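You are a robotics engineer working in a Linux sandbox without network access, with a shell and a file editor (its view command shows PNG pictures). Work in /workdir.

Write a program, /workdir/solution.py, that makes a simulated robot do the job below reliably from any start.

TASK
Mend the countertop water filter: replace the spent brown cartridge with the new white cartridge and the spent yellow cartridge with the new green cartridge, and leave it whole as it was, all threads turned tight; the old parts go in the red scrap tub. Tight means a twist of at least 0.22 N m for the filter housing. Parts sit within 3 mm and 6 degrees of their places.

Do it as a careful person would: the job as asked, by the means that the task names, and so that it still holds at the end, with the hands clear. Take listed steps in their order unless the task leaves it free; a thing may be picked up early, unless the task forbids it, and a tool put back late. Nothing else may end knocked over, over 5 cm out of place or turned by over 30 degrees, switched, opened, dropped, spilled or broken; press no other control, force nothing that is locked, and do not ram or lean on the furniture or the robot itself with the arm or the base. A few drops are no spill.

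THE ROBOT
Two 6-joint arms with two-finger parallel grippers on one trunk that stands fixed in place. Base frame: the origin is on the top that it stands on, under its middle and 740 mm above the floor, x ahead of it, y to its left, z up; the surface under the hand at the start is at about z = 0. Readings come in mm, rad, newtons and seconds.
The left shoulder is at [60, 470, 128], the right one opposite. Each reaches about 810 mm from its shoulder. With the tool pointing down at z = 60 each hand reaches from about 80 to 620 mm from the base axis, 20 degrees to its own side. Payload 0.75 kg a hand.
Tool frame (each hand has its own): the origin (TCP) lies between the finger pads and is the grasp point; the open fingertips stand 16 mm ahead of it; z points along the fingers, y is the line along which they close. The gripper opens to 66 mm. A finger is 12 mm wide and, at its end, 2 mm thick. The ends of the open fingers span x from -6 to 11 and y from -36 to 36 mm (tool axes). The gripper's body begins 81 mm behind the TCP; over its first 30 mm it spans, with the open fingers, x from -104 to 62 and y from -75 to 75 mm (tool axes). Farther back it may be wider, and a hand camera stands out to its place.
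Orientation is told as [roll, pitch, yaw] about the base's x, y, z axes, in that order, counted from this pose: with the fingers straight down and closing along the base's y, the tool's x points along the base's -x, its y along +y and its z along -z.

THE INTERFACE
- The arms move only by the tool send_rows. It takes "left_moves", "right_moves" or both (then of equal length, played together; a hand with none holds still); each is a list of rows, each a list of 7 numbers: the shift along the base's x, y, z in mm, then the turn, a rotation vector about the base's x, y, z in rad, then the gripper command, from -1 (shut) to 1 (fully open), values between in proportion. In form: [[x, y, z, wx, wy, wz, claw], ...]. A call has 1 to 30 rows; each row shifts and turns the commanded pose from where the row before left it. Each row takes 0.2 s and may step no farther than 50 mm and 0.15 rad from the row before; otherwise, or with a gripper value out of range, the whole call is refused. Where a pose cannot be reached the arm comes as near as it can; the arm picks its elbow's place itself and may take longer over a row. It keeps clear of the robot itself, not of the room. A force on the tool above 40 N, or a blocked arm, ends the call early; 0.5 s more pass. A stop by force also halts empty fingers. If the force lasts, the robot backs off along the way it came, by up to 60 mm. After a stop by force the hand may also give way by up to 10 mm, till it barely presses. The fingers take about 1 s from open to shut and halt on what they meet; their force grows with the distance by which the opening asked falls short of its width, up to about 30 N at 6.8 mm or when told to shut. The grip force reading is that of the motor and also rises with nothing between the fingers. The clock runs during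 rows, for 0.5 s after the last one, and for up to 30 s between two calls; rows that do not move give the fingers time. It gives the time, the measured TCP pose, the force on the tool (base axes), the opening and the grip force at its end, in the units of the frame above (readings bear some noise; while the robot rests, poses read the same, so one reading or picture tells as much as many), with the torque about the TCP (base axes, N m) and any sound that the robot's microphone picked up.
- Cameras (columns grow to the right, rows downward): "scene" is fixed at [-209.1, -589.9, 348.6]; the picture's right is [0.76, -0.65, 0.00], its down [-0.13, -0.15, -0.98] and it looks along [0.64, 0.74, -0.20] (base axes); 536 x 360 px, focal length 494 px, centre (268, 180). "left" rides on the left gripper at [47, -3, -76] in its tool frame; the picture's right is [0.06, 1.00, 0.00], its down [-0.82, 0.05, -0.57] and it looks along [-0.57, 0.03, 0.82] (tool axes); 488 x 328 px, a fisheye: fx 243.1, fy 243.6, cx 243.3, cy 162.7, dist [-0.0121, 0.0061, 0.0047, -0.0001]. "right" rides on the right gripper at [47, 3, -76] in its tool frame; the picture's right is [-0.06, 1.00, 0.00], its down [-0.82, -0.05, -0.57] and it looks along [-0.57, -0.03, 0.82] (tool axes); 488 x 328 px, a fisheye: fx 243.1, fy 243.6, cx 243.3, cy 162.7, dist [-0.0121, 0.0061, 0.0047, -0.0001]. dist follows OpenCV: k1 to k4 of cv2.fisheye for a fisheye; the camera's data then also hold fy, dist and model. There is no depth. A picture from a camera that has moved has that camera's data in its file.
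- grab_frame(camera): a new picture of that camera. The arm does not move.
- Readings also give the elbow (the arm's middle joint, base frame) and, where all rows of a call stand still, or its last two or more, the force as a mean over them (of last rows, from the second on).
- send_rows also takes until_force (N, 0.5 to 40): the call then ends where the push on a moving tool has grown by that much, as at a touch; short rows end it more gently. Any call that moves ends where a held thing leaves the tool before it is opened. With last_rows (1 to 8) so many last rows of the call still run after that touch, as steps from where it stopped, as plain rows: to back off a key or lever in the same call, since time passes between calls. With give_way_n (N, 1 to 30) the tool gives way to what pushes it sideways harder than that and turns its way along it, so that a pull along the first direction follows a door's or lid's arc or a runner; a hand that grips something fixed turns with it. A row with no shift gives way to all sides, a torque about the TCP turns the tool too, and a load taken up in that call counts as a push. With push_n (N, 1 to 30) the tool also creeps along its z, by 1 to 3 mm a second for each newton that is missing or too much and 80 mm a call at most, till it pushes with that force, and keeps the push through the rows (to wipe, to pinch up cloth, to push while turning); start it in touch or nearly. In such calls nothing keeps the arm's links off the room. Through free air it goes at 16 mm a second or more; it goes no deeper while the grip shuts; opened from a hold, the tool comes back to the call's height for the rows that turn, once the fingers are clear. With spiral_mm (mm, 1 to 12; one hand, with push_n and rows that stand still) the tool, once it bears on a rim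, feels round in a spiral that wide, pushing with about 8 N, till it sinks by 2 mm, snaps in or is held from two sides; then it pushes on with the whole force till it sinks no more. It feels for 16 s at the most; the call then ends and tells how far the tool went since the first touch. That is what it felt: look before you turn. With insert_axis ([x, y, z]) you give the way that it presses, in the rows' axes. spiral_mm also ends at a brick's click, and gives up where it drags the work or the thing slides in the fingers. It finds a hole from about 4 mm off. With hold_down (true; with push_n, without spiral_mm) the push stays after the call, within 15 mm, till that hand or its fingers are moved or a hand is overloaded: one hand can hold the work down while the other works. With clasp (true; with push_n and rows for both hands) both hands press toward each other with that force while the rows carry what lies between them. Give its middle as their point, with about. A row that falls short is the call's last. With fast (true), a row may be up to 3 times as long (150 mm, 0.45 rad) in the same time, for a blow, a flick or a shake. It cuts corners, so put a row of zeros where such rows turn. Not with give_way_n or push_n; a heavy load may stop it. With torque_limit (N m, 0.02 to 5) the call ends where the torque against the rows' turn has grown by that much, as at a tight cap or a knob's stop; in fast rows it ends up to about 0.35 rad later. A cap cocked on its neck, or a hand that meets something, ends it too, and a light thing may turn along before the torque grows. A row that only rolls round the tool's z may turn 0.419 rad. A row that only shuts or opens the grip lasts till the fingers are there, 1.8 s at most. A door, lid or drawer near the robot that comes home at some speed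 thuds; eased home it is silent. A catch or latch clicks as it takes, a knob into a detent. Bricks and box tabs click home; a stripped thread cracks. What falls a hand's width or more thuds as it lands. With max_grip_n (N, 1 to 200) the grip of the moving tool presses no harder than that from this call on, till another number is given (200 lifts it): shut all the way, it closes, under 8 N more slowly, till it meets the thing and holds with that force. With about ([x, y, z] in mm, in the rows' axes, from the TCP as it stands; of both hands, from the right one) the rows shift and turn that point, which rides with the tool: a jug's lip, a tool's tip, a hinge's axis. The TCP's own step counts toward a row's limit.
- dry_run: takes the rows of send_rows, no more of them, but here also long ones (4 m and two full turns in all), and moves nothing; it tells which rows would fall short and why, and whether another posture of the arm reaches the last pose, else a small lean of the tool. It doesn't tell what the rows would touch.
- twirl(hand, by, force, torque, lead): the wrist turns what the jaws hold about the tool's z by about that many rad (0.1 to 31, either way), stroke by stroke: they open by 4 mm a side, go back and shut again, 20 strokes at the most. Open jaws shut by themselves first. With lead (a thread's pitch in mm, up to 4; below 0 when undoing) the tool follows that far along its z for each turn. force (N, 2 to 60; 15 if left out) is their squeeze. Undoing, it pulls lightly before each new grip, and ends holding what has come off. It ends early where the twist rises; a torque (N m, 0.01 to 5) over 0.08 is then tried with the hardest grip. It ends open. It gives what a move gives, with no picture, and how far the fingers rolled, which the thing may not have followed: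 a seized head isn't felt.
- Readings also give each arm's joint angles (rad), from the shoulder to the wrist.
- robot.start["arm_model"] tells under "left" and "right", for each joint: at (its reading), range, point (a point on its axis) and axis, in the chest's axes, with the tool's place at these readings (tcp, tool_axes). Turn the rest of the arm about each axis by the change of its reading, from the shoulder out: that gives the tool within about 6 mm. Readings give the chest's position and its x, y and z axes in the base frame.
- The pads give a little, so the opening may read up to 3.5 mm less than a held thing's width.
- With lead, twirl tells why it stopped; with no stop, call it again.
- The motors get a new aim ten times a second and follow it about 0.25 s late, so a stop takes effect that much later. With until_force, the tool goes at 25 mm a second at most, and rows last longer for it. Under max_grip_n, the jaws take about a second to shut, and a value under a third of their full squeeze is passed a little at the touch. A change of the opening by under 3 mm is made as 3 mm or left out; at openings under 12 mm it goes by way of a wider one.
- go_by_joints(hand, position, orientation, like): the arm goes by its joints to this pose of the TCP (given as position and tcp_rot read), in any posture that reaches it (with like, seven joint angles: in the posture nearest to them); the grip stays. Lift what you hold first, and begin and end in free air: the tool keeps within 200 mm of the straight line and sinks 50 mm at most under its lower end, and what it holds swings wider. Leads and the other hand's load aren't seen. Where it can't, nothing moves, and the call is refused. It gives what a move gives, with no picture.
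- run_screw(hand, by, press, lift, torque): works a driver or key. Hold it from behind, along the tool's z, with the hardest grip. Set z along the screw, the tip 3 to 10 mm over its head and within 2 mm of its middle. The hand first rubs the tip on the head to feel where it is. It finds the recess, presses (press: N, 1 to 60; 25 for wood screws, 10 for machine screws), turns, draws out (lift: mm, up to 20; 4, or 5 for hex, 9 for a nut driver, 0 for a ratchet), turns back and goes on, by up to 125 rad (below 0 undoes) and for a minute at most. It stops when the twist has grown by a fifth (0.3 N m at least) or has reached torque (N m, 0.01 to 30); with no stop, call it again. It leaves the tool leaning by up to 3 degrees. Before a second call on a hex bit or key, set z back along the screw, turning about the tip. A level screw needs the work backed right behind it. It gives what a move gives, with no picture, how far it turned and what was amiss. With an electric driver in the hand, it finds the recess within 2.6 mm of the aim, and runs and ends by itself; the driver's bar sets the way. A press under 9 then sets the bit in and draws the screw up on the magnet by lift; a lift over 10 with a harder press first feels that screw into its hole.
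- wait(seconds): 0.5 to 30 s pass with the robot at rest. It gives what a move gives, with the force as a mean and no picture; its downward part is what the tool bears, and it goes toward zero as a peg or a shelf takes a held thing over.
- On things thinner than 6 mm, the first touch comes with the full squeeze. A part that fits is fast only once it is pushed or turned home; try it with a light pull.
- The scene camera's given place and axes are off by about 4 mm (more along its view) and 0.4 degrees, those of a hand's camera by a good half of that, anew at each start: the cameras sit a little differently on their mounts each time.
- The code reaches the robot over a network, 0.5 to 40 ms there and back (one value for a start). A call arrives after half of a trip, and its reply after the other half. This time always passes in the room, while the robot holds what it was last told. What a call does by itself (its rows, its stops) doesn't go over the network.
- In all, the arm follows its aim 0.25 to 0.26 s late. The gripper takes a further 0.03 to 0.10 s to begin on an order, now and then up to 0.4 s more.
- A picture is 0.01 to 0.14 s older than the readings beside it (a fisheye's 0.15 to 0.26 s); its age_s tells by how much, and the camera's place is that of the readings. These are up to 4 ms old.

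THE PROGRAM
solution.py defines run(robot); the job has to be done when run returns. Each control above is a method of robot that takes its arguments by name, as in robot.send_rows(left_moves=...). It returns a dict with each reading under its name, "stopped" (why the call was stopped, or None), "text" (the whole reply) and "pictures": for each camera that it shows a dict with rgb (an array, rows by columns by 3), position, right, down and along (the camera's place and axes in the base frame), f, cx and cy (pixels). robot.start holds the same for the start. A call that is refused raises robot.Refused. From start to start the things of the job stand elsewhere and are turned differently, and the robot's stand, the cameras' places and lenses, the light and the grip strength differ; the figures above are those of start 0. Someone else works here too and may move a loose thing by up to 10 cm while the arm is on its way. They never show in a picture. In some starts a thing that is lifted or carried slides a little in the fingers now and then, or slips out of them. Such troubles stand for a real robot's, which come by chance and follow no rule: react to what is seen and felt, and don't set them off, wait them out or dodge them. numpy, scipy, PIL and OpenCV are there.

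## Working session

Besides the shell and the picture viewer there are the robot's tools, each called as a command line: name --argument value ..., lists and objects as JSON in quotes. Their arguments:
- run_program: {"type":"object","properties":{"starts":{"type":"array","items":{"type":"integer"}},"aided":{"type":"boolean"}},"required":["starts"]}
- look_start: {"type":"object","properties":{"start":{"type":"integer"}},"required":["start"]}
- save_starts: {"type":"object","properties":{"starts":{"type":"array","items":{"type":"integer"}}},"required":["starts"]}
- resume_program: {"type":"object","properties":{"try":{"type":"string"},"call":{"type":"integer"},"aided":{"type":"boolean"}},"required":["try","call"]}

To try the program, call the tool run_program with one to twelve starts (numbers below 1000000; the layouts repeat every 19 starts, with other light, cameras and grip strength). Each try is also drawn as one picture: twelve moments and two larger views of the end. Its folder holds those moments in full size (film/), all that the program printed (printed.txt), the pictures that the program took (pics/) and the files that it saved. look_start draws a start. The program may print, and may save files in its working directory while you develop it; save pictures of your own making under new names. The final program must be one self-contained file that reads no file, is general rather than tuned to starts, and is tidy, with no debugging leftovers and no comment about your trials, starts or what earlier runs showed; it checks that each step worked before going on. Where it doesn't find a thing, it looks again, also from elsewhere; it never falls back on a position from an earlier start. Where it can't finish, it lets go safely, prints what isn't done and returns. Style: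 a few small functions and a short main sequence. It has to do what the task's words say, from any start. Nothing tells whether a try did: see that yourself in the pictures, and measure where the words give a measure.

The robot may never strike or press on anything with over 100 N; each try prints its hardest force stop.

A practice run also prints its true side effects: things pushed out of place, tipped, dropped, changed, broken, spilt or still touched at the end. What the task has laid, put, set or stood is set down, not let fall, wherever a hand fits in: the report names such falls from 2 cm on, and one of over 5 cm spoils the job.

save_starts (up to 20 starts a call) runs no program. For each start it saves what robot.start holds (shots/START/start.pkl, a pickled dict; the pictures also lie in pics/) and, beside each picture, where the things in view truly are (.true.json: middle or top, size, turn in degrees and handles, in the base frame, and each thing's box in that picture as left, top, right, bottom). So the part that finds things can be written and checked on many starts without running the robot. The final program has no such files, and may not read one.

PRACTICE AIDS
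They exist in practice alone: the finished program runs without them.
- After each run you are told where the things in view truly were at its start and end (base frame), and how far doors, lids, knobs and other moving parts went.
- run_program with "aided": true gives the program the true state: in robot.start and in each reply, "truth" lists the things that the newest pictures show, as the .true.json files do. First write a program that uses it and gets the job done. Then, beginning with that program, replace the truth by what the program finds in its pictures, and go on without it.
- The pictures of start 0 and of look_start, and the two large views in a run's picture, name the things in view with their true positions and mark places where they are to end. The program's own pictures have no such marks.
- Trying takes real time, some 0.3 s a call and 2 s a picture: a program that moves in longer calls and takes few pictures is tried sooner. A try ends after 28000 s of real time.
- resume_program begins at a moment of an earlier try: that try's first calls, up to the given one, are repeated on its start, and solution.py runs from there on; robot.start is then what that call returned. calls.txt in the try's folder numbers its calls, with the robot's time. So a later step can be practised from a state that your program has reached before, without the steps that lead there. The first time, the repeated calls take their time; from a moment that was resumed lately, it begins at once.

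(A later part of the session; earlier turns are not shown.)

```bash
cd /workdir && cat src/4_world.py src/5_moves.py
```

```text
# ---------------------------------------------------------------- what stands where

class World:
    """The arms and all that is known about the things on the table."""

    def __init__(self, robot):
        self.arms = [Arm(robot, side) for side in ("left", "right")]
        self.mishaps = Trouble, robot.Refused
        self.filter = self.tub = self.back = None
        self.housings = {key: Thing(f"housing of the {key} cartridge", HOUSING) for key in SOCKETS}
        self.cartridges = {key: Thing(f"{key} cartridge", CARTRIDGE, colour=key)
                           for key in (*SOCKETS, *NEW)}
        for key in SOCKETS:
            for thing in (self.housings[key], self.cartridges[key]):
                thing.socket, thing.lost = key, False
        self.mast = Thing("mast", (20, 520), UP * 100, unit(np.array([-0.38, 0, 1])))
        self.fixtures = [self.mast, Thing("mast foot", (49, 48), np.zeros(3)), Thing("mast joint", (38, 110), np.zeros(3))]
        self.fixtures += [Thing("arm foot", (110, 130), arm.shoulder * [1, 1, 0]) for arm in self.arms]

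    def other(self, arm):
        return self.arms[arm is self.arms[0]]

    def nearest(self, place):
        return min(self.arms, key=lambda arm: norm(arm.shoulder[:2] - place[:2]))

    def things(self):
        return [t for t in (*self.housings.values(), *self.cartridges.values()) if t.foot is not None]

    def seat(self, key, thing):
        """Where a thing's foot lies when it is home in a socket."""
        return placed(self.filter, [0, SOCKETS[key], BASE_TOP if thing.colour else SEAL_TOP])

    def set_filter(self, pose):
        self.filter = pose
        for thing in (*self.housings.values(), *self.cartridges.values()):
            if thing.socket and thing.in_hand is None:
                thing.foot, thing.axis = self.seat(thing.socket, thing) + UP * thing.rise, UP

    def filled(self, key):
        return any(one.socket == key for one in self.cartridges.values())

    def sealed(self):
        """Places along the filter of the cartridges that still stand as they were made."""
        return [y for key, y in SOCKETS.items() if self.cartridges[key].socket and self.housings[key].socket
                and self.housings[key].in_hand is None]

    def screens(self):
        return [t for t in self.things() if t.in_hand is None and not (t.colour and t.socket
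                                                                       and self.housings[t.socket].socket)]

    def in_tub(self, places):
        local = relative(self.tub, np.c_[places, np.zeros(len(places))])
        return (abs(local[:, :2]) < TUB_SIZE[:2] / 2).all(1)

    def floor(self, places):
        """The height of what a thing would rest on."""
        local = relative(self.filter, np.c_[places, np.zeros(len(places))])[:, :2] - [0, np.mean(BASE_ENDS)]
        on_base = (abs(local) < [BASE_HALF_WIDTH - 5, np.ptp(BASE_ENDS) / 2 - 5]).all(1)
        return np.maximum(self.in_tub(places) * TUB_FLOOR, on_base * BASE_TOP)

    def vacant(self, points, *ignored):
        """How far points are from all that stands on the table."""
        others = [t for t in self.things() + self.fixtures if t not in ignored and t.in_hand is None and not t.lost]
        distances = [thing.distance(points) for thing in others]
        local = relative(self.filter, points)
        for middle, half in (([0, np.mean(BASE_ENDS), 19], [55, np.ptp(BASE_ENDS) / 2, 19]), ([0, 144, 19], [7, 10, 7]),
                             ([0, SPOUT_Y, 110], [7, 7, 70]), ([0, SPOUT_Y - 40, 180], [8, 42, 29]),
                             ([140, SPOUT_Y - 5, 13], [45, 150, 14])):   # base, inlet, spout, seal board
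            distances.append(box_distance(abs(local - middle) - half))
        local = relative(self.tub, points)
        wall = abs((abs(local[..., :2]) - TUB_SIZE[:2] / 2 + 2).max(-1)) - 2
        distances.append(box_distance(np.stack([wall, local[..., 2] - TUB_SIZE[2]], -1)))
        leaflet = self.back + 0.4 * points[..., 2] - points[..., 0]   # it leans back behind the work
        distances.append(box_distance(np.stack([leaflet, points[..., 2] - 270], -1)))
        return np.min(distances, axis=0)


# ---------------------------------------------------------------- planning moves

def outline(arm, opening):
    """Points on the hand and on what it holds, in the tool's frame."""
    back, wide, out, side = lattice(np.linspace(0, 1, 8), [0, 1], [0, 1], [-1, 1]).T
    fingers = np.c_[np.where(wide, 11 + 10 * back, -6 - 18 * back), side * (opening / 2 + 1 + 41 * back * out),
                    15 - 96 * back]
    body = lattice(np.linspace(-104, 62, 7), np.linspace(-75, 75, 7), [-81, -111])
    camera = lattice([45, 72], [-22, 0, 22], [-62, -90])
    wrist = (45 * level(np.arange(8) * np.pi / 4) - UP * np.array([150, 200])[:, None, None]).reshape(-1, 3)
    points = [fingers, body, camera, wrist]
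    if arm.held:
        foot, axis = arm.held.in_hand
        ring = arm.held.radius * level(np.arange(8) * np.pi / 4) @ frame(axis).T
        points += [foot + ring + axis * along for along in np.linspace(0, arm.held.length, 5)]
    return np.vstack(points)


def clearance(world, arm, postures, *ignored, opening=None):
    """How far the arm and its load stay from everything, for each posture."""
    R, p, _, joints = arm.chain(np.array(postures))
    points = outline(arm, opening or arm.gap) @ R.transpose(0, 2, 1) + p[:, None]
    forearm = np.linspace(joints[:, 2], joints[:, 4], 12, axis=1)
    rooms = world.vacant(points, *ignored), world.vacant(forearm) - 40, world.mast.distance(forearm) - 65
    return np.hstack(rooms).min(1)


def hand_height(arm, R):
    """How far the lowest point of the hand or its load lies under the TCP."""
    return -(outline(arm, arm.gap) @ R[2]).min()


def frame(axis, side=np.array([0.0, 1.0, 0.0])):
    """Axes with z along an axis and y nearest to a side."""
    across = unit(np.cross(side, axis))
    return np.stack([across, np.cross(axis, across), axis], 1)


def tool_poses(foot, axis, hold, spins=24):
    """The tool's poses from above that put a thing, held in a given way, at a pose."""
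    upright = axis[2] > 0.9
    own = frame(axis) if upright else frame(axis, unit(np.cross(UP, axis)))
    turns = np.linspace(0, 2 * np.pi, spins if upright else 2, endpoint=False)
    return [(R, foot - R @ hold[0]) for R in own @ rot(np.outer(turns, UP)) @ frame(hold[1]).T if R[2, 2] < -0.45]


def choose(world, arm, poses, way, *ignored, opening=None, costs=0.0):
    """The index of the roomiest of some tool poses, and its room; way(R) leads from each into free air."""
    rooms, scores = np.full((2, len(poses)), -np.inf)
    body = outline(arm, OPEN)
    body = body[body[:, 2] < -40]
    for index, (R, p) in enumerate(poses):
        q = arm.solve(R, p)
        near = None if q is None else arm.reach(R, p + way(R), q, 0.12)
        if near is not None and abs(q[5]) < 2.7:
            low = body @ R[2] + p[2]
            rooms[index] = min(low.min(), *clearance(world, arm, np.linspace(q, near, 4), *ignored, opening=opening))
            facing = -R[:, 0] @ level(world.filter[2])   # from the labels' side the camera sees the most
            scores[index] = min(rooms[index], 12) + 0.1 * min(rooms[index], 50) + 3 * facing - 2 * abs(q[3])
    best = np.argmax(scores - costs) if poses else None
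    return best, rooms[best] if poses else -np.inf


def path_margin(world, arm, path):
    """By how much a path beats the room that it should have; near its ends, their room will do."""
    postures = np.vstack([path[0]] + [np.linspace(a, b, count + 1)[1:] for a, b, count in zip(path, path[1:], (5, 24, 5))])
    rooms, places = clearance(world, arm, postures), arm.pose(postures)[1]
    wanted = [rooms[end] - 2 + 0.25 * np.maximum(norm(places - places[end]) - 50, 0) for end in (0, -1)]
    return (rooms - np.minimum(np.minimum(*wanted), 25)).min()


def travel(world, arm, R, p):
    """Bring the tool to a pose: up, across and down, clear of everything."""
    arm.sync()
    ends, best = [(arm.pose(), arm.q), ((R, p), arm.reach(R, p))], (-np.inf, None)
    if ends[1][1] is None:
        raise Trouble(f"a place is out of the {arm.side} arm's reach")
    for height, pull in sorted(lattice([45, 85, 130, 175, 225, 280][0 if arm.held else 2:], [0, 50, 110]).tolist(), key=sum):
        vias = []
        for (axes, place), q in ends:
            rise = max(0, height + hand_height(arm, axes) - place[2])
            vias.append(arm.reach(axes, place + UP * rise + unit((arm.shoulder - place) * [1, 1, 0]) * pull, q))
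        if all(via is not None for via in vias):
            path = [arm.q, *vias, ends[1][1]]
            best = max(best, (path_margin(world, arm, path), path), key=lambda found: found[0])
            if best[0] >= 0:
                break
    if best[0] < -15:
        raise Trouble(f"the {arm.side} arm has no clear way")
    for straight, q in zip((True, False, True), best[1][1:]):
        if abs(q - arm.q).max() > 0.03:
            arm.line(*arm.pose(q)) if straight else arm.swing(q)


def rest(world, arm):
    """Take an arm out of the way."""
    place = arm.shoulder * [1, 0.9, 0] + [200, 0, 290]
    if norm(arm.pose()[1] - place) > 40:
        travel(world, arm, DOWN, place)


def free_spots(world, thing, near, *arms):
    """Good places on the table to stand a thing, within reach of some arms, the best first."""
    spots = lattice(np.arange(10, 400, 12.0), np.arange(-360, 361, 12.0), [0.0])
    room = np.min([world.vacant(spots + UP * z, thing) for z in (20, 100)], axis=0) - thing.radius
    score = np.minimum(room, 70) - 0.08 * norm(spots - near)
    for arm in arms:
        out = norm((spots - arm.shoulder)[:, :2])
        score -= 0.5 * np.maximum(out - 520, 0) + np.maximum(260 - out, 0)
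    usable = (room > 20) & ~world.in_tub(spots[:, :2])
    return [spots[index] for index in peaks(spots, (score + 1000) * usable, 16, 30.0)]
```

```bash
cd /workdir && cat src/7_skills.py
```

```text
# ---------------------------------------------------------------- handling

UPRIGHT = (0,)   # angles between the fingers and the axis of what they grip
FOR_LAYING = (0.65, -0.65, 0.95, -0.95, 1.3, -1.3)
ANYHOW = (0, 0.25, -0.25, 0.5, -0.5, 0.95, -0.95, 1.57, -1.57)


def opening_for(thing):
    return min(OPEN, 2 * thing.radius + 20)


def best_grasp(world, arm, thing, angles):
    """The best tool pose to take a thing at one of some angles to its axis, or None."""
    poses, costs = [], []
    for angle in angles:
        if angle < 0 and thing.lying and thing.colour in NEW:   # the camera couldn't tell its top from its foot
            continue
        axis = np.array([np.sin(angle), 0, -np.cos(angle)])
        poses += tool_poses(thing.foot, thing.axis, (UP * 6 * thing.lying - axis * (thing.length - GRIP_DEPTH), axis))
        costs += [25 * (abs(angle) - angles[0])] * (len(poses) - len(costs))
    inside = [one for one in world.things() if thing.socket and one.socket == thing.socket]
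    index, room = choose(world, arm, poses, lambda R: -60 * R[:, 2], thing, *inside,
                         opening=opening_for(thing), costs=np.array(costs))
    return poses[index] if room > 3 else None


def reach_for(world, arm, thing, R, p, opening):
    """Come to just short of a pose by a thing and look again. Gives that pose, moved with the thing."""
    rest(world, world.other(arm))
    foot, axis = thing.foot, thing.axis
    if arm.opening != opening:
        arm.grip(opening)
    travel(world, arm, R, p - 60 * R[:, 2])
    track_filter(world, arm) if thing.socket else track(world, arm, thing)
    if axis @ thing.axis < 0.9:
        raise Trouble(f"the {thing.name} lies another way round")
    turn = rot(np.cross(axis, thing.axis))
    R, p = turn @ R, thing.foot + turn @ (p - foot)
    arm.line(R, p - 38 * R[:, 2])
    arm.settle(R, p - 38 * R[:, 2], 1.5)
    return R, p


def approach(world, arm, thing, angles):
    """Bring the open fingers round a thing."""
    grasp = best_grasp(world, arm, thing, angles)
    if grasp is None:
        raise Trouble(f"the {arm.side} hand can't get at the {thing.name}")
    R, p = reach_for(world, arm, thing, *grasp, opening_for(thing))
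    arm.line(R, p)
    if (p - arm.pose()[1]) @ R[:, 2] > 10:
        thing.lost = not thing.socket
        raise Trouble(f"the {arm.side} fingers don't get round the {thing.name}")
    arm.settle(R, p)


def rake(world, thing):
    """Roll a lying thing away from what it lies against, with the shut fingers."""
    arm, side = world.nearest(thing.foot), unit(np.cross(UP, thing.axis))
    body = np.linspace(thing.foot, thing.at(1), 7)
    shift = max((20, -20, 35, -35, 50, -50), key=lambda shift: min(world.vacant(body + side * shift, thing).min(), 50))
    way = side * np.sign(shift)
    place = thing.at(0.5) - way * (thing.radius - 4) + UP * (0.6 * thing.radius + 16)
    poses = [(frame(-UP, way * sign), place) for sign in (1, -1)]
    index, room = choose(world, arm, poses, lambda R: UP * 60, thing, opening=1.0)
    if room < -8:
        raise Trouble(f"no hand can get at the {thing.name}")
    R, p = reach_for(world, arm, thing, *poses[index], 1.0)
    thing.lost = True
    arm.line(R, p, 4.0, learn=False)
    arm.line(R, p + way * abs(shift) - UP * 0.4 * thing.radius, 3.0, learn=False)
    arm.line(R, arm.pose()[1] + UP * 70)
    locate(world)


def close_on(arm, thing):
    arm.grip(0.0)
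    if not arm.holds(thing):
        thing.lost, thing.socket = True, None
        raise Trouble(f"the {arm.side} hand has missed the {thing.name}")


def lift(arm, thing, height):
    """Raise a gripped thing straight up till its foot is at a height."""
    R, p = arm.pose()
    axis = unit(thing.axis @ R * [1, 0, 1])
    middle = (thing.at(1) - thing.axis * GRIP_DEPTH - p) @ R * [1, 0, 1]
    arm.held, thing.in_hand = thing, (middle - axis * (thing.length - GRIP_DEPTH), axis)
    thing.socket, thing.rise = None, 0.0
    arm.line(R, p + UP * (height - arm.tip_place[2]), 10.0)
    look(arm)


def let_go(arm, opening=OPEN):
    """Open the fingers where they are and draw the hand back."""
    thing, (R, p) = arm.held, arm.pose()
    if thing:
        thing.foot, thing.axis = arm.tip_place, R @ thing.in_hand[1]
        arm.held = thing.in_hand = None
    arm.relax()
    arm.grip(opening)
    arm.line(R, p - 62 * R[:, 2])


def pick(world, arm, thing, angles):
    approach(world, arm, thing, angles)
    close_on(arm, thing)
    lift(arm, thing, thing.foot[2] + 40)


def best_release(world, arm, goals, *ignored, costs=None):
    """The best of some goal poses (foot, axis) for the held thing, and the tool's pose for it."""
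    options = [(index, pose) for index, goal in enumerate(goals) for pose in tool_poses(*goal, arm.held.in_hand)]
    costs = np.linspace(0, 4, len(goals)) if costs is None else costs
    best, room = choose(world, arm, [pose for _, pose in options], lambda R: UP * 40, *ignored,
                        opening=opening_for(arm.held), costs=np.array([costs[index] for index, _ in options]))
    if room < -8:
        raise Trouble(f"there is no room to set the {arm.held.name} down")
    return goals[options[best][0]], options[best][1]


def aim(arm, R, foot, axis):
    """The tool pose nearest to R that puts the held thing at a pose."""
    R = rot(np.cross(R @ arm.held.in_hand[1], axis)) @ R
    return R, foot - R @ arm.tip


def park(world, arm, *arms):
    """Set the held thing on the table, upright if the grip allows, within reach of some arms."""
    thing = arm.held
    spots = free_spots(world, thing, arm.tip_place * [1, 1, 0], arm, *arms)
    handy = (spot for spot in spots if all(
        best_grasp(world, one, Thing(thing.name, (thing.radius, thing.length), spot), UPRIGHT) for one in arms))
    spots = list(itertools.islice(handy, 4)) or spots
    goals = [(spot, UP) for spot in spots]
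    if thing.in_hand[1][2] > -0.5:
        goals = [(spot + UP * thing.radius - axis * thing.length / 2, axis) for spot in spots
                 for axis in [unit((arm.shoulder - spot) * [1, 1, 0])]]
    (foot, axis), (R, p) = best_release(world, arm, goals)
    travel(world, arm, R, p + UP * 40)
    look(arm)
    R, p = aim(arm, R, foot, axis)
    arm.line(R, p + UP * 5, 10.0)
    if arm.lower(foot[2]) > 14:
        for other in world.things():
            other.lost |= other is not thing and not other.socket and norm(other.foot - foot) < 160
        raise Trouble(f"the {thing.name} doesn't come to rest on the table")
    let_go(arm, opening_for(thing))
    track(world, arm, thing)


def fetch(world, arm, thing, angles=UPRIGHT):
    """Get a thing into a hand; it is first stood up, or passed on by the other arm, if need be."""
    for _ in range(6):
        if arm.held is thing and (angles != UPRIGHT or thing.in_hand[1][2] < -0.97):
            return
        for one in world.arms:
            if one.held:
                park(world, one, arm)
        ways = [(arm, angles)] + [(one, ANYHOW[:count]) for count in (1, 7, 9) for one in (world.other(arm), arm)]
        way = next((way for way in ways if best_grasp(world, way[0], thing, way[1])), None)
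        if way:
            pick(world, way[0], thing, way[1])
        elif thing.lying:
            rake(world, thing)
    raise Trouble(f"the {arm.side} hand can't get at the {thing.name}")


def bring_home(world, arm, key, heights):
    """Hold a thing over its socket at each of some heights, aiming it anew by a picture."""
    def over(height):
        place = world.seat(key, arm.held) + R[:, 0] * (0 if arm.held.colour else GLASS_SHIFT)
        return aim(arm, R, place * [1, 1, 0] + UP * height, UP)

    inside = [one for one in world.things() if one.socket == key]
    _, (R, _) = best_release(world, arm, [(world.seat(key, arm.held) + UP * 20, UP)], *inside)
    travel(world, arm, *over(heights[0]))
    for height in heights[1:]:
        track_filter(world, arm)
        arm.settle(*over(arm.tip_place[2]), 1.5)
        arm.line(*over(height), 10.0)
    track_filter(world, arm)
    arm.settle(*over(arm.tip_place[2]), 0.5)
    arm.line(*over(NECK_TOP - 4), 5.0, learn=False)


# ---------------------------------------------------------------- threads

def regrip(arm, housing, way):
    """Open, turn the hand back to the start of a stroke (1 tightens, -1 undoes) and grip again."""
    if arm.opening < OPEN:
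        arm.grip(OPEN)
    arm.roll(-way * arm.spin * STROKE / 2)
    close_on(arm, housing)


def twist(arm, angle, **options):
    """Turn the gripped housing along its thread (above 0 tightens). Gives the angle turned."""
    first = arm.angles[5]
    arm.roll(arm.command[5] + arm.spin * angle, -angle * THREAD_RISE / THREAD_TURN, **options)
    return arm.spin * (arm.angles[5] - first)


def on_thread(arm):
    """Whether a housing that is pressed down has caught its thread: then it resists being turned back."""
    arm.roll(arm.command[5] - arm.spin * 0.25, step=0.05, torque_limit=0.2)
    return "torque" in (arm.stopped or "")


def screw_down(arm, housing, free=0.0):
    """Turn a housing in, briskly as far as it is known to be free. Gives the angle till a stop, None without one."""
    turned = 0.0
    while turned < THREAD_TURN + 2:
        regrip(arm, housing, 1)
        brisk = np.clip(free - turned, 0, STROKE)
        for angle, step in ((brisk, 0.38), (STROKE - brisk, 0.08)):
            turned += twist(arm, angle, step=step, torque_limit=0.25) if angle else 0
            if arm.stopped:
                return turned
    return None


def take_off(arm, housing, depth):
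    """Undo a housing that is screwed in by an angle, and lift it off its cartridge."""
    housing.rise = THREAD_RISE / 2
    while depth is not None and depth > 0:
        regrip(arm, housing, -1)
        stroke = STROKE if abs(depth - STROKE) > 1 else STROKE / 2   # don't let go at the thread's end
        twist(arm, -stroke, **({} if depth >= THREAD_TURN else {"torque_limit": 0.4}))
        if arm.stopped or abs(arm.torque) > 0.3:
            raise Trouble(f"the {housing.name} doesn't turn freely")
        depth -= stroke
    lift(arm, housing, BASE_TOP + CARTRIDGE[1] + 10)


def put_on(world, arm, housing, key):
    """Lower a housing over its cartridge till it catches its thread."""
    fetch(world, arm, housing)
    bring_home(world, arm, key, [BASE_TOP + CARTRIDGE[1] + 12, NECK_TOP + 9])
    if not any(arm.lower(SEAL_TOP + THREAD_RISE) < 10 and on_thread(arm) for _ in range(2)):
        raise Trouble(f"the {housing.name} doesn't find its thread")
    arm.relax()
    arm.held = housing.in_hand = None
    housing.socket, housing.rise = key, THREAD_RISE / 2


def tighten(arm, housing):
    """Turn a housing against its seal in small steps, with a new grip if the fingers slip."""
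    for _ in range(3):
        for _ in range(10):
            twist(arm, 0.04)
            if arm.torque > TIGHT:
                return
        regrip(arm, housing, 1)
    raise Trouble(f"the {housing.name} doesn't get tight")


# ---------------------------------------------------------------- the job

def open_housing(world, arm, key):
    """Unscrew a housing and stand it on the table."""
    housing = world.housings[key]
    if housing.socket:
        approach(world, arm, housing, UPRIGHT)
        seated = not housing.rise or screw_down(arm, housing) is not None
        take_off(arm, housing, THREAD_TURN if seated else None)
    if arm.held:
        park(world, arm)


def lies_in_tub(world, thing):
    return thing.in_hand is None and world.in_tub(thing.at(0.5)[None, :2])[0]


def discard(world, thing):
    """Lay a spent cartridge in the tub, to one side, so that the other has room."""
    if lies_in_tub(world, thing):
        return
    arm, goals, tilt = world.nearest(world.tub), [], 0.33
    fetch(world, arm, thing, FOR_LAYING)
    places = lattice([-26, -18, -9, 0, 9, 18, 26], [0, np.pi])
    for across, heading in places:
        axis = level(world.tub[2] + heading) * np.cos(tilt) + UP * np.sin(tilt)
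        middle = placed(world.tub, [0, across, TUB_FLOOR + thing.radius * np.cos(tilt)])
        goals.append((middle - axis * [1, 1, 0] * (thing.length / 2 + 8), axis))
    _, (R, p) = best_release(world, arm, goals, costs=0.8 * abs(abs(places[:, 0]) - 18))
    travel(world, arm, R, p + UP * 60)
    check_tub(world, arm)
    arm.line(R, p * [1, 1, 0] + UP * (TUB_FLOOR + thing.radius + 9), 8.0, learn=False)   # it pivots till it lies
    let_go(arm, 2 * thing.radius + 9)
    thing.axis = unit(thing.axis * [1, 1, 0])
    track(world, arm, thing)
    if not lies_in_tub(world, thing):
        raise Trouble(f"the {thing.name} isn't in the tub")


def insert(world, arm, thing, key):
    """Seat a new cartridge in an open socket."""
    if thing.socket == key:
        return
    fetch(world, arm, thing)
    bring_home(world, arm, key, [NECK_TOP + 26, NECK_TOP + 7])
    if arm.lower(BASE_TOP) > 6:
        raise Trouble(f"the {thing.name} doesn't go into its socket")
    let_go(arm, opening_for(thing))
    thing.socket = key
    if rate_in_socket(world, [track_filter(world, arm)], thing, key) < FAINT:
        thing.lost, thing.socket = True, None
        raise Trouble(f"the {thing.name} isn't seen in its socket")


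def close_housing(world, arm, key):
    """Put a housing over its cartridge and screw it tight."""
    housing = world.housings[key]
    if housing.socket:
        approach(world, arm, housing, UPRIGHT)
        free = 0.0
    else:
        put_on(world, arm, housing, key)
        free = THREAD_TURN - 1
    turned = screw_down(arm, housing, free)
    if turned is None or turned < free - 2:
        take_off(arm, housing, turned)
        raise Trouble(f"the {housing.name} doesn't run on its thread")
    tighten(arm, housing)
    housing.rise = 0.0
    let_go(arm)
    track_filter(world, arm)


def note_lost(world, thing):
    """A thing has left the hand. A housing that was over its socket is felt for there first."""
    thing.lost = True
    for key, housing in world.housings.items():
        if thing is housing and norm((thing.foot - world.seat(key, thing))[:2]) < 10:
            thing.lost, thing.socket, thing.rise = False, key, THREAD_RISE / 2
            world.set_filter(world.filter)


def recover(world):
    """After a mishap, bring each hand into free air and note what it has lost."""
    for arm in world.arms:
        thing = arm.held
        if thing and arm.holds(thing):
            R, p = arm.pose()
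            clear = 40 if world.floor(arm.tip_place[None, :2])[0] < BASE_TOP else BASE_TOP + CARTRIDGE[1] + 10
            arm.line(R, p + UP * max(0, clear - arm.tip_place[2]), 10.0)
        elif thing or arm.pose()[1][2] < 175:
            let_go(arm, opening_for(thing) if thing else max(arm.opening, min(OPEN, arm.gap + 20)))
            if thing:
                note_lost(world, thing)


def attempt(world, step, *arguments):
    """Do a step, starting it anew after each mishap. True if it got done."""
    for count in range(12):
        try:
            if count:
                recover(world)
            if step not in (survey, clear_hands):
                locate(world)
            step(world, *arguments)
            return True
        except world.mishaps as mishap:
            print("Mishap:", mishap)
    return False


def clear_hands(world):
    """Set down what is still held and take both arms away."""
    recover(world)
    for arm in world.arms:
        if arm.held:
            park(world, arm)
    for arm in world.arms:
        rest(world, arm)


def run(robot):
    world = World(robot)
    steps = [("find the things", survey)]
    for arm, spent, new in zip(world.arms, SPENT, NEW):
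        steps += [(f"take the housing off the {spent} cartridge", open_housing, arm, spent),
                  (f"lay the {spent} cartridge in the tub", discard, world.cartridges[spent]),
                  (f"seat the {new} cartridge", insert, arm, world.cartridges[new], spent),
                  (f"screw the housing tight over the {new} cartridge", close_housing, arm, spent)]
    while steps and attempt(world, *steps[0][1:]):
        steps.pop(0)
    if world.tub is not None and not attempt(world, clear_hands):
        steps.append(("take the hands clear",))
    print("Not done: " + "; ".join(step[0] for step in steps) if steps else "The filter is mended.")
```

```bash
cd /workdir && cat src/3_vision.py
```

```text
# ---------------------------------------------------------------- pictures

class View:
    """A hand camera's picture with the posture it was taken from."""

    def __init__(self, arm, picture):
        self.arm, self.lens, self.angles = arm, picture, arm.angles
        self.rgb = np.asarray(picture["rgb"], np.float32)
        self.maps = {}
        self.aim()
        rows, columns = np.indices(self.rgb.shape[:2])
        self.clear = (np.hypot(columns - picture["cx"], rows - picture["cy"]) < 1.05 * picture["f"]).astype(np.uint8)
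        cv2.rectangle(self.clear, (0, 0), (columns.max(), rows.max()), 0, 5)
        finger = np.array([(12, -1, 18), (12, 6, 18), (-7, -1, 18), (20, 44, -35), (22, 60, -74),
                           (-40, 60, -74), (-25, 0, -70)]) + [0, arm.gap / 2, 0]
        outline = np.vstack([np.linspace(a, b, 5) for a, b in itertools.combinations(finger, 2)])
        R, p = arm.pose()
        for side in (-1, 1):
            hull = cv2.convexHull(self.project(outline * [1, side, 1] @ R.T + p).astype(np.int32))
            cv2.fillConvexPoly(self.clear, hull, 0)

    def hide(self, thing):
        outline = self.project(contour(thing, thing.foot[None], thing.axis[None], self.eye, 8)[0][0])
        outline = (outline[:, None] + lattice([-4, 4], [-4, 4])).reshape(-1, 2)
        cv2.fillConvexPoly(self.clear, cv2.convexHull(outline.astype(np.int32)), 0)

    def aim(self):
        self.R, self.eye = self.arm.camera(self.angles, self.arm.calibration)

    def project(self, points, camera=None):
        R, eye = camera or (self.R, self.eye)
        ray = (points - eye) @ R
        off = np.hypot(ray[..., 0], ray[..., 1]) + 1e-9
        angle = np.minimum(np.arctan2(off, ray[..., 2]), 1.7)
        scale = angle * np.polyval([*self.lens["dist"][::-1], 1], angle ** 2) / off
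        return ray[..., :2] * scale[..., None] * [self.lens["f"], self.lens["fy"]] + [self.lens["cx"], self.lens["cy"]]

    def sees(self, pixels):
        return sample(self.clear, pixels) > 0

    def map(self, name, blur=0.0):
        """How much each pixel looks like a colour (0 to 1), or the picture's edge tensor."""
        if (name, blur) not in self.maps:
            if blur:
                image = cv2.GaussianBlur(self.map(name), (0, 0), blur)
            else:
                image = edge_tensor(self.rgb) if name == "edges" else likeness(self.rgb, self.clear, name)
            self.maps[name, blur] = image
        return self.maps[name, blur]


def sample(image, pixels):
    flat = pixels.reshape(-1, 2).astype(np.float32)
    padded = np.pad(flat, ((0, 1024 - len(flat) % 1024), (0, 0))).reshape(-1, 1024, 2)
    values = cv2.remap(image, padded, None, cv2.INTER_LINEAR)
    return values.reshape(-1, *image.shape[2:])[:len(flat)].reshape(pixels.shape[:-1] + image.shape[2:])


def likeness(rgb, clear, colour):
    logs = np.log(rgb + 12)
    grey = (clear > 0) & (np.ptp(logs, axis=2) < 0.3) & (rgb[..., 1] > 45)
    table = np.median(logs[grey], axis=0) if grey.sum() > 500 else np.full(3, 4.9, np.float32)
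    r, g, b = np.moveaxis(logs - table, -1, 0)
    if colour == "glow":
        return np.min([r, g, b], axis=0)
    if colour == "blue":
        return ramp(np.minimum(b - r, 2.5 * (b - g)), 0.12, 0.5)
    if colour == "red":
        return ramp(r - np.maximum(g, b), 0.45, 0.8) * ramp(g - b, 0.45, 0.3)
    if colour == "green":
        return ramp(g - np.maximum(r, b), 0.1, 0.35)
    if colour == "yellow":
        return ramp(g - b, 0.25, 0.55) * ramp(abs(r - g - 0.1), 0.32, 0.2)
    if colour == "brown":
        return ramp(r - g, 0.14, 0.3) * ramp(g - b, 0.1, 0.25) * ramp(g, 0.1, -0.1)
    glare = ramp(rgb.min(2), 238, 252) * ramp(g - cv2.blur(g * clear, (91, 91)), 0.02, 0.08)
    return np.maximum(ramp(6 * (r - b) + 1.2 * g, -0.3, 1.3) * ramp(np.ptp([r, g, b], axis=0), 0.42, 0.3), 0.55 * glare)


def edge_tensor(rgb):
    logs = cv2.GaussianBlur(np.log(rgb + 25), (0, 0), 0.8)
    across, down = (cv2.Sobel(logs, cv2.CV_32F, *order, scale=0.125) for order in ((1, 0), (0, 1)))
    return np.dstack([(across * across).mean(2), (across * down).mean(2), (down * down).mean(2)])


def table_map(views, colour, height, cells):
    """Over each cell of the table, at a height: 1 if the views show a colour, -1 if not, 0 if it is unseen."""
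    points = np.c_[cells, np.full(len(cells), height)]
    total, count = 0.0, 0.01
    for view in views:
        pixels = view.project(points)
        seen = view.sees(pixels) * (view.eye[2] / norm(points - view.eye)) ** 2
        total, count = total + seen * (2 * sample(view.map(colour), pixels) - 1), count + seen
    return total / count


def find_slab(views, colour, height, size, step=4.0):
    """Flat pose (x, y, yaw) of the rectangle of a colour and size, and how well it fits (up to 1)."""
    xs, ys = np.arange(-150, 700, step), np.arange(-550, 550, step)
    shown = table_map(views, colour, height, lattice(xs, ys)).reshape(len(xs), len(ys)).astype(np.float32)
    shown = np.maximum(shown, 0.3 * shown)
    span = np.arange(-int(norm(size) / 2 / step) - 6, int(norm(size) / 2 / step) + 7) * step
    best = (-1.0, None)
    for yaw in np.arange(-np.pi / 2, np.pi / 2, np.pi / 60):
        beyond = (abs(lattice(span, span) @ rot(UP * yaw)[:2, :2]) - np.divide(size, 2)).max(1)
        kernel = np.where(beyond < 20, ramp(beyond, step / 2, -step / 2) * 2 - 1, 0) / (beyond < 20).sum()
        _, score, _, (j, i) = cv2.minMaxLoc(cv2.filter2D(shown, -1, kernel.reshape(len(span), -1)))
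        best = max(best, (score, [xs[i], ys[j], yaw]), key=lambda found: found[0])
    return np.array(best[1]), best[0]


# ---------------------------------------------------------------- seeing the filter

OUTLINE, LABEL, TOP = range(3)


def filter_edges(eye, tops):
    """Edge points of the filter seen from a place in its frame: points, tangents, inward ways, kinds."""
    edges = []
    lengthwise = np.linspace(BASE_ENDS[0] + 12, BASE_ENDS[1] - 12, 60)
    crosswise = np.linspace(12 - BASE_HALF_WIDTH, BASE_HALF_WIDTH - 12, 20)
    for out, offset in zip(level(np.arange(4) * np.pi / 2),
                           (BASE_HALF_WIDTH, BASE_ENDS[1], BASE_HALF_WIDTH, -BASE_ENDS[0])):
        along, long = abs(out[[1, 0, 2]]), abs(out[0]) > 0.5
        middle = out * (offset - BASE_FILLET) + UP * (BASE_FILLET if eye @ out > offset else BASE_TOP - BASE_FILLET)
        sight = (eye - middle) * (1 - along)
        graze = unit(np.cross(along, sight))
        graze = graze * np.sign(graze @ out) + unit(sight) * BASE_FILLET / norm(sight)
        edges.append((middle + BASE_FILLET * graze + np.outer(lengthwise if long else crosswise, along),
                      along, -graze, OUTLINE))
        reach, half = LABEL_HALF if long else LABEL_HALF[::-1]
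        for y in SOCKETS.values():
            spread = np.outer(np.linspace(2.5 - half, half - 2.5, 10 if long else 5), along)
            edges.append(([LABEL_X, y, BASE_TOP + 0.3] + out * reach + spread, along, out, LABEL))
    for y in tops:   # the far half of a cartridge's top, where the housing's lid shows it
        out = level(np.arctan2(y - eye[1], -eye[0]) + np.linspace(-1.8, 1.8, 29))
        points = [0, y, BASE_TOP + CARTRIDGE[1] - 1.7] + 16.3 * out
        shown = norm((points + (eye - points) * 22 / (eye[2] - points[0, 2]))[:, :2] - [0, y]) < 22
        edges.append((points[shown], np.cross(UP, out)[shown], -out[shown], TOP))
    points, along, inward = (np.vstack([np.broadcast_to(e[k], e[0].shape) for e in edges]) for k in range(3))
    return points, along, inward, np.concatenate([np.full(len(e[0]), e[3]) for e in edges])


def behind(points, eye, thing, margin=3.5):
    """Which points a thing hides."""
    sights = points + np.linspace(0, 1, 40)[:, None, None] * (eye - points)
    return (thing.distance(sights) < margin).any(0)


def match_edges(world, view, reach):
    """Look for the filter's edges within some pixels: model points, pixels found, normals, number sought."""
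    pose = world.filter
    model, along, inward, kinds = filter_edges(relative(pose, view.eye), world.sealed())
    pixels, ahead, within = (view.project(placed(pose, model + way / 2)) for way in (0, along, inward))
    normals = unit(ahead - pixels)[:, ::-1] * [1, -1]
    normals *= np.sign(((within - pixels) * normals).sum(1))[:, None]
    sought = view.sees(pixels) & ((kinds == OUTLINE) | (reach < 9))
    for thing in world.screens():
        sought[sought] &= ~behind(placed(pose, model[sought]), view.eye, thing) | (kinds[sought] == TOP)
    model, inward, pixels, normals, kinds = (a[sought] for a in (model, inward, pixels, normals, kinds))
    offsets = np.arange(-reach - 4, reach + 4.1, 0.5)
    lines = pixels[:, None] + offsets[:, None] * normals[:, None]
    blue = view.map("blue") if reach < 9 else cv2.morphologyEx(view.map("blue"), cv2.MORPH_CLOSE, np.ones((19, 19)))
    inside, colours = sample(blue, lines), sample(view.rgb, lines)
    on_top = kinds == TOP
    if on_top.any():
        spots = (model + 16.3 * inward)[on_top, None] + lattice([-8, 0, 8], [-8, 0, 8], [1.7])
        own = np.median(sample(view.rgb, view.project(placed(pose, spots))), axis=1)[:, None]
        inside[on_top] = ramp(norm(np.log((colours[on_top] + 15) / (own + 15))), 0.48, 0.08)
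    steps = (inside[:, 13:-3] + inside[:, 11:-5] - inside[:, 5:-11] - inside[:, 3:-13]) / 2
    index = (steps * (1 - 0.3 * abs(offsets[8:-8]) / reach)).argmax(1) + 8
    for _ in range(2):   # to a fraction of a pixel, by how the two sides' colours mix
        window = np.take_along_axis(colours, (index[:, None] + np.arange(-4, 5))[..., None], 1)
        change = window[:, -2:].mean(1, keepdims=True) - window[:, :2].mean(1, keepdims=True)
        mix = ((window - window[:, :2].mean(1, keepdims=True)) * change).sum(2) / ((change ** 2).sum(2) + 1e-6)
        found = offsets[index] + 4.5 * (0.5 - np.clip(mix, 0, 1).mean(1))
        index = np.clip(np.round(2 * (found - offsets[0])).astype(int), 4, len(offsets) - 5)
    good = (steps.max(1) > 0.36) & view.sees(pixels + (found - 3)[:, None] * normals)
    return model[good], (pixels + found[:, None] * normals)[good], normals[good], len(model)


CALIBRATION_SPREAD = np.r_[np.radians([1.2, 0.8, 0.8, 2.5, 2.5, 3.0, 0.3, 0.3, 0.3]), 2.5, 2.5, 2.5]


def adjust(world, views, matches, arms, soft):
    """Fit the filter's pose and the given arms' calibration to matched edges; gives the misses in pixels."""
    first = world.filter.copy()
    spread = np.r_[(50.0, 50.0, 0.3) if len(views) > 1 else (8.0, 8.0, 0.006), np.tile(CALIBRATION_SPREAD, len(arms))]

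    def misses(x):
        state, parts = dict(zip(arms, (x * spread)[3:].reshape(-1, 12))), []
        for view, (model, pixels, normals, _) in zip(views, matches):
            camera = view.arm.camera(view.angles, state[view.arm]) if arms else None
            parts.append(((view.project(placed(first + (x * spread)[:3], model), camera) - pixels) * normals).sum(1))
        return np.concatenate(parts)

    def cost(x):
        miss = misses(x) / soft
        return np.r_[0.3 * np.sign(miss) * np.sqrt(np.log1p(miss ** 2)), x]

    x = np.concatenate([np.zeros(3)] + [arm.calibration for arm in arms]) / spread
    x = least_squares(cost, x, max_nfev=8, x_scale="jac").x
    world.set_filter(first + (x * spread)[:3])
    for arm, values in zip(arms, (x * spread)[3:].reshape(-1, 12)):
        arm.calibration = values
    for view in views:
        view.aim()
    return misses(x)


def align_filter(world, views, reaches, arms=()):
    """Refine the filter's pose and the given arms' calibration. True if most of its edges fit."""
    for reach in reaches:
        matches = [match_edges(world, view, reach) for view in views]
        fitting = (abs(adjust(world, views, matches, arms, max(0.6, reach / 4))) < 1.8).sum()
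    return fitting >= max(25 if len(views) > 1 else 0, 0.65 * sum(match[3] for match in matches))


def find_filter(world, views, arms=()):
    """Find the filter anywhere in the views; with arms, calibrate them on it."""
    middle = np.mean(BASE_ENDS)
    slab, _ = find_slab(views, "blue", BASE_TOP, (2 * BASE_HALF_WIDTH, np.ptp(BASE_ENDS)))
    world.set_filter(np.r_[placed(slab, [0, -middle, 0])[:2], slab[2]])
    align_filter(world, views, (24, 16, 10), arms)
    turned = np.r_[placed(world.filter, [0, 2 * middle, 0])[:2], world.filter[2] + np.pi]
    label = [LABEL_X, SOCKETS["yellow"], 0] + lattice([-5, 0, 5], [-12, 0, 12], [0])
    world.set_filter(max(world.filter, turned, key=lambda pose: (
        table_map(views, "green", BASE_TOP, placed(pose, label)[:, :2]).clip(0).mean() + 0.1 * np.cos(pose[2]))))
    return align_filter(world, views, (8, 5, 3), arms)


def calibrate(world, views):
    """Calibrate each arm on the filter by itself, then bring the two to agree."""
    matches = []
    for arm in world.arms:
        own = [view for view in views if view.arm is arm]
        find_filter(world, own, [arm])
        matches += [match_edges(world, view, 3) for view in own]
    adjust(world, views, matches, world.arms, 30.0)
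    return align_filter(world, views, (8, 5, 3), world.arms)


# ---------------------------------------------------------------- seeing cartridges and housings

class Thing:
    """A cylinder with the middle of its foot at `foot` and its axis toward its top."""

    def __init__(self, name, size, foot=None, axis=UP, colour=None):
        self.name, (self.radius, self.length), self.colour = name, size, colour
        self.foot, self.axis = foot, axis
        self.seen = FAINT if colour == "white" else SEEN
        self.lost = foot is None   # whether it has to be sought before it is taken
        self.socket = None         # the socket that it sits in or on
        self.rise = 0.0            # about how far a housing is up its thread
        self.in_hand = None        # foot and axis in the tool's frame while it is held

    @property
    def lying(self):
        return self.axis[2] < 0.7

    def turn_over(self):
        self.foot, self.axis = self.at(1), -self.axis

    def at(self, part):
        return self.foot + self.axis * self.length * part

    def distance(self, points):
        along = (points - self.foot) @ self.axis
        radial = norm(points - self.foot - along[..., None] * self.axis) - self.radius
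        return box_distance(np.stack([radial, abs(along - self.length / 2) - self.length / 2], -1))


def box_distance(beyond):
    return norm(np.maximum(beyond, 0)) + np.minimum(beyond.max(-1), 0)


def radial_ways(feet, axes, eye, angles):
    """For many poses, the ways out from the axis at some angles from the side that faces the eye."""
    near = unit(np.cross(axes, np.cross(eye - feet, axes)))[:, None]
    return np.cos(angles)[..., None] * near + np.sin(angles)[..., None] * np.cross(axes[:, None], near)


def contour(thing, feet, axes, eye, count):
    """Points on the outline of a thing at many poses, and its tangents, in six runs of `count` points."""
    height = ((eye - feet) * axes).sum(-1, keepdims=True)
    graze = np.arccos(np.minimum(thing.radius / (norm(np.cross(eye - feet, axes))[:, None] + 1e-9), 1))
    spread = np.linspace(-1, 1, 2 * count)
    rims = [np.where(faces, np.pi + (np.pi - graze) * spread, graze * spread)
            for faces in (height < 0, height > thing.length)]
    out = radial_ways(feet, axes, eye, np.hstack([*rims, graze * np.ones(count), -graze * np.ones(count)]))
    sides = np.linspace(8, thing.length - 8, count)
    heights = np.r_[np.full(2 * count, 1.2), np.full(2 * count, thing.length - 1.5), sides, sides]
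    heights = np.where((graze > 0) | (np.arange(6 * count) < 4 * count), heights, 8)   # end on, it shows no sides
    along = np.where((np.arange(6 * count) < 4 * count)[:, None], np.cross(axes[:, None], out), axes[:, None])
    return feet[:, None] + heights[..., None] * axes[:, None] + (thing.radius - 0.2) * out, along


def squash(values, half):
    return values / (abs(values) + half)


def collar_evidence(view, feet, axes, blur):
    """How much a white ring stands out where a housing's mouth would be (-1 to 1)."""
    out = radial_ways(feet, axes, view.eye, np.linspace(-1.1, 1.1, 9))
    pixels = [view.project(feet[:, None] + radius * out + height * axes[:, None]) for radius, height in COLLAR]
    outer, ring, inner = (sample(view.map("glow", 0.5 * blur), one) for one in pixels)
    return ((squash(ring - inner, 0.15) + 0.6 * squash(ring - outer, 0.15)) / 1.6 * view.sees(pixels[1])).mean(1)


def foreign_share(view, thing, feet, axes):
    """How much of a cartridge's lower side would have a colour that it can't have."""
    out = radial_ways(feet, axes, view.eye, np.linspace(-0.9, 0.9, 5))
    pixels = view.project(np.hstack([(feet + axes * height)[:, None] + thing.radius * out for height in (9, 16, 24, 33)]))
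    if thing.colour == "white":
        foreign = np.maximum(sample(view.map("blue"), pixels), ramp(sample(view.map("glow"), pixels), -1.1, -1.5))
    else:
        foreign = ramp(sample(view.map(thing.colour), pixels), 0.3, 0)
    return 0.7 * (foreign * view.sees(pixels)).mean(1)


def evidence(view, thing, feet, axes, blur, count):
    """How well a view shows a thing at each of many poses (up to 1), and how much of its outline is in sight."""
    points, along = contour(thing, feet, axes, view.eye, count)
    pixels = view.project(points)
    tangents = unit(view.project(points + along) - pixels)
    tensor, tx, ty = sample(view.map("edges", blur), pixels), tangents[..., 0], tangents[..., 1]
    lengthwise = tensor[..., 0] * tx * tx + 2 * tensor[..., 1] * tx * ty + tensor[..., 2] * ty * ty
    crosswise = tensor[..., 0] + tensor[..., 2] - lengthwise
    score = squash(np.maximum(np.sqrt(abs(crosswise)) - 1.5 * np.sqrt(abs(lengthwise)), 0), 0.015)
    if thing.colour:
        outward = tangents[..., ::-1] * [1, -1]
        middle = view.project(feet + axes * thing.length / 2)[:, None]
        outward *= np.sign(((pixels - middle) * outward).sum(-1, keepdims=True)) * (1 + 1.5 * blur)
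        inner, outer = (sample(view.map(thing.colour, blur), pixels + way) for way in (-outward, outward))
        if thing.in_hand is None:
            score = 0.5 * score * (0.3 + 0.7 * ramp(inner, 0, 0.5)) + 0.5 * squash(inner - outer, 0.15)
        else:   # the hand's shade changes its colour
            score = 0.7 * score + 0.3 * squash(np.maximum(inner - outer, 0), 0.15)
            score -= foreign_share(view, thing, feet, axes)[:, None]
    else:
        score = 0.7 * score + 0.4 * collar_evidence(view, feet, axes, blur)[:, None]
    seen, runs = view.sees(pixels), norm(np.diff(pixels.reshape(len(feet), 6, count, 2), axis=2)).sum(2)
    weights = seen * np.repeat(ramp(runs, 0, 12), count, 1)
    return (score * weights).sum(1) / np.maximum(weights.sum(1), 1.2 * count), seen.mean(1)


def rate(views, thing, feet, axes, blur=0.5, count=10):
    """The views' evidence for each pose, weighted by how well they can see it."""
    total, weights = 0.0, 0.02
    for view in views:
        score, seen = evidence(view, thing, feet, axes, blur, count)
        weight = seen ** 2 * (300 / norm(feet - view.eye)) ** 2
        total, weights = total + weight * score, weights + weight
    return total / weights


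def climb(views, thing, shape, start, spread, stiffness=0.0):
    """Narrow a cloud of pose parameters, which shape() turns into feet and axes, down to: score, foot, axis."""
    random, best, scatter = np.random.default_rng(0), np.array(start, float), np.diag(np.square(spread))
    for blur in (2.5, 2.0, 1.5, 1.0, 0.7, 0.5, 0.5):
        trials = random.multivariate_normal(best, scatter, 20 * len(best) ** 2)
        scores = rate(views, thing, *shape(trials), blur) - stiffness * (((trials - start) / spread) ** 2).sum(1)
        elite = trials[np.argsort(-scores)[:len(trials) // 8]]
        best, scatter = elite.mean(0), 1.5 * np.cov(elite.T) + np.diag(np.square(spread)) / 900
    feet, axes = shape(best[None])
    return rate(views, thing, feet, axes)[0], feet[0], axes[0]


def peaks(places, scores, count, apart=25.0):
    """Indices of the best scores at places that lie apart."""
    scores, found = scores.copy(), []
    while len(found) < count and scores.max(initial=0) > 0:
        found.append(scores.argmax())
        scores[norm(places - places[found[-1]]) < apart] = 0
    return found


def find_thing(world, views, thing, middle, radius, lying):
    """Best pose of a thing that stands or lies near a place: score, foot, axis."""
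    def shape(x):
        axes = level(x[:, 2]) if lying else np.tile(UP, (len(x), 1))
        ground = np.c_[x[:, :2], world.floor(x[:, :2])]
        return ground + lying * (UP * thing.radius - axes * thing.length / 2), axes

    step = 7.0 if lying or radius > 40 else 3.0
    span = np.arange(-(radius // step), radius // step + 1) * step
    trials = lattice(span, span) + middle[:2]
    room = world.vacant(np.c_[trials, world.floor(trials) + thing.radius], thing)
    trials = trials[(room > thing.radius - 10) & (trials[:, 0] > TABLE_EDGE)]
    if lying:
        headings = np.arange(0, np.pi if thing.colour else 2 * np.pi, np.pi / 14)
        trials = np.c_[np.repeat(trials, len(headings), 0), np.tile(headings, len(trials))]
    found = [(0.0, thing.foot, thing.axis)]
    if len(trials):
        scores = np.concatenate([rate(views, thing, *shape(part), 2.5, 4)
                                 for part in np.array_split(trials, len(trials) // 5000 + 1)])
        found += [climb(views, thing, shape, trials[index], (3.0, 3.0, 0.1)[:2 + lying])
                  for index in peaks(trials[:, :2], scores, 5)]
    return max(found, key=lambda one: one[0])


def upside_down(views, thing):
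    """Whether the views show that a cartridge's ends are mixed up: only its foot has a bore."""
    rings = np.array([2, 11.5])[:, None, None] * level(np.arange(8) * np.pi / 4) @ frame(thing.axis).T
    total = 0.0
    for view, (part, sign) in itertools.product(views, ((1, 1), (0, -1))):
        facing, pixels = sign * unit(view.eye - thing.at(part)) @ thing.axis, view.project(thing.at(part) + rings)
        if facing > 0.45 and view.sees(pixels).all():
            middle, rim = np.log(sample(view.rgb, pixels).mean((1, 2)) + 12)
            total += sign * facing * (rim - middle - 0.2)
    return total > 0


def rate_in_socket(world, views, thing, key):
    """How well the views show a cartridge standing in a socket."""
    foot = world.seat(key, thing)
    return climb(views, thing, lambda x: (foot + x, np.tile(UP, (len(x), 1))), np.zeros(3), (1.5, 1.5, 1.0), 0.01)[0]


def measure_hold(view, thing):
    """Refine how a held thing sits between the fingers; it may have slid or pivoted."""
    R, p = view.arm.pose()
    foot, axis = thing.in_hand[0] * [1, 0, 1], thing.in_hand[1]
    pivot = foot - axis * (foot @ axis)

    def shape(x):
        axes = rot(np.outer(x[:, 3], [0, 1, 0])) @ axis
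        feet = pivot + np.outer(x[:, 0], np.cross([0, 1, 0], axis)) + np.outer(x[:, 1], [0, 1, 0])
        return (feet + axes * (foot @ axis + x[:, 2:3])) @ R.T + p, axes @ R.T

    near = climb([view], thing, shape, np.zeros(4), (1.0, 0.8, 2.0, 0.012), 0.008)
    far = max((climb([view], thing, shape, [0, 0, 0, turn], (2.0, 0.8, 6.0, 0.05), 0.008)
               for turn in (-0.2, -0.1, 0, 0.1, 0.2)), key=lambda one: one[0])
    score, thing.foot, thing.axis = far if far[0] > near[0] + 0.06 else near
    thing.in_hand = (thing.foot - p) @ R, thing.axis @ R
    return score
```

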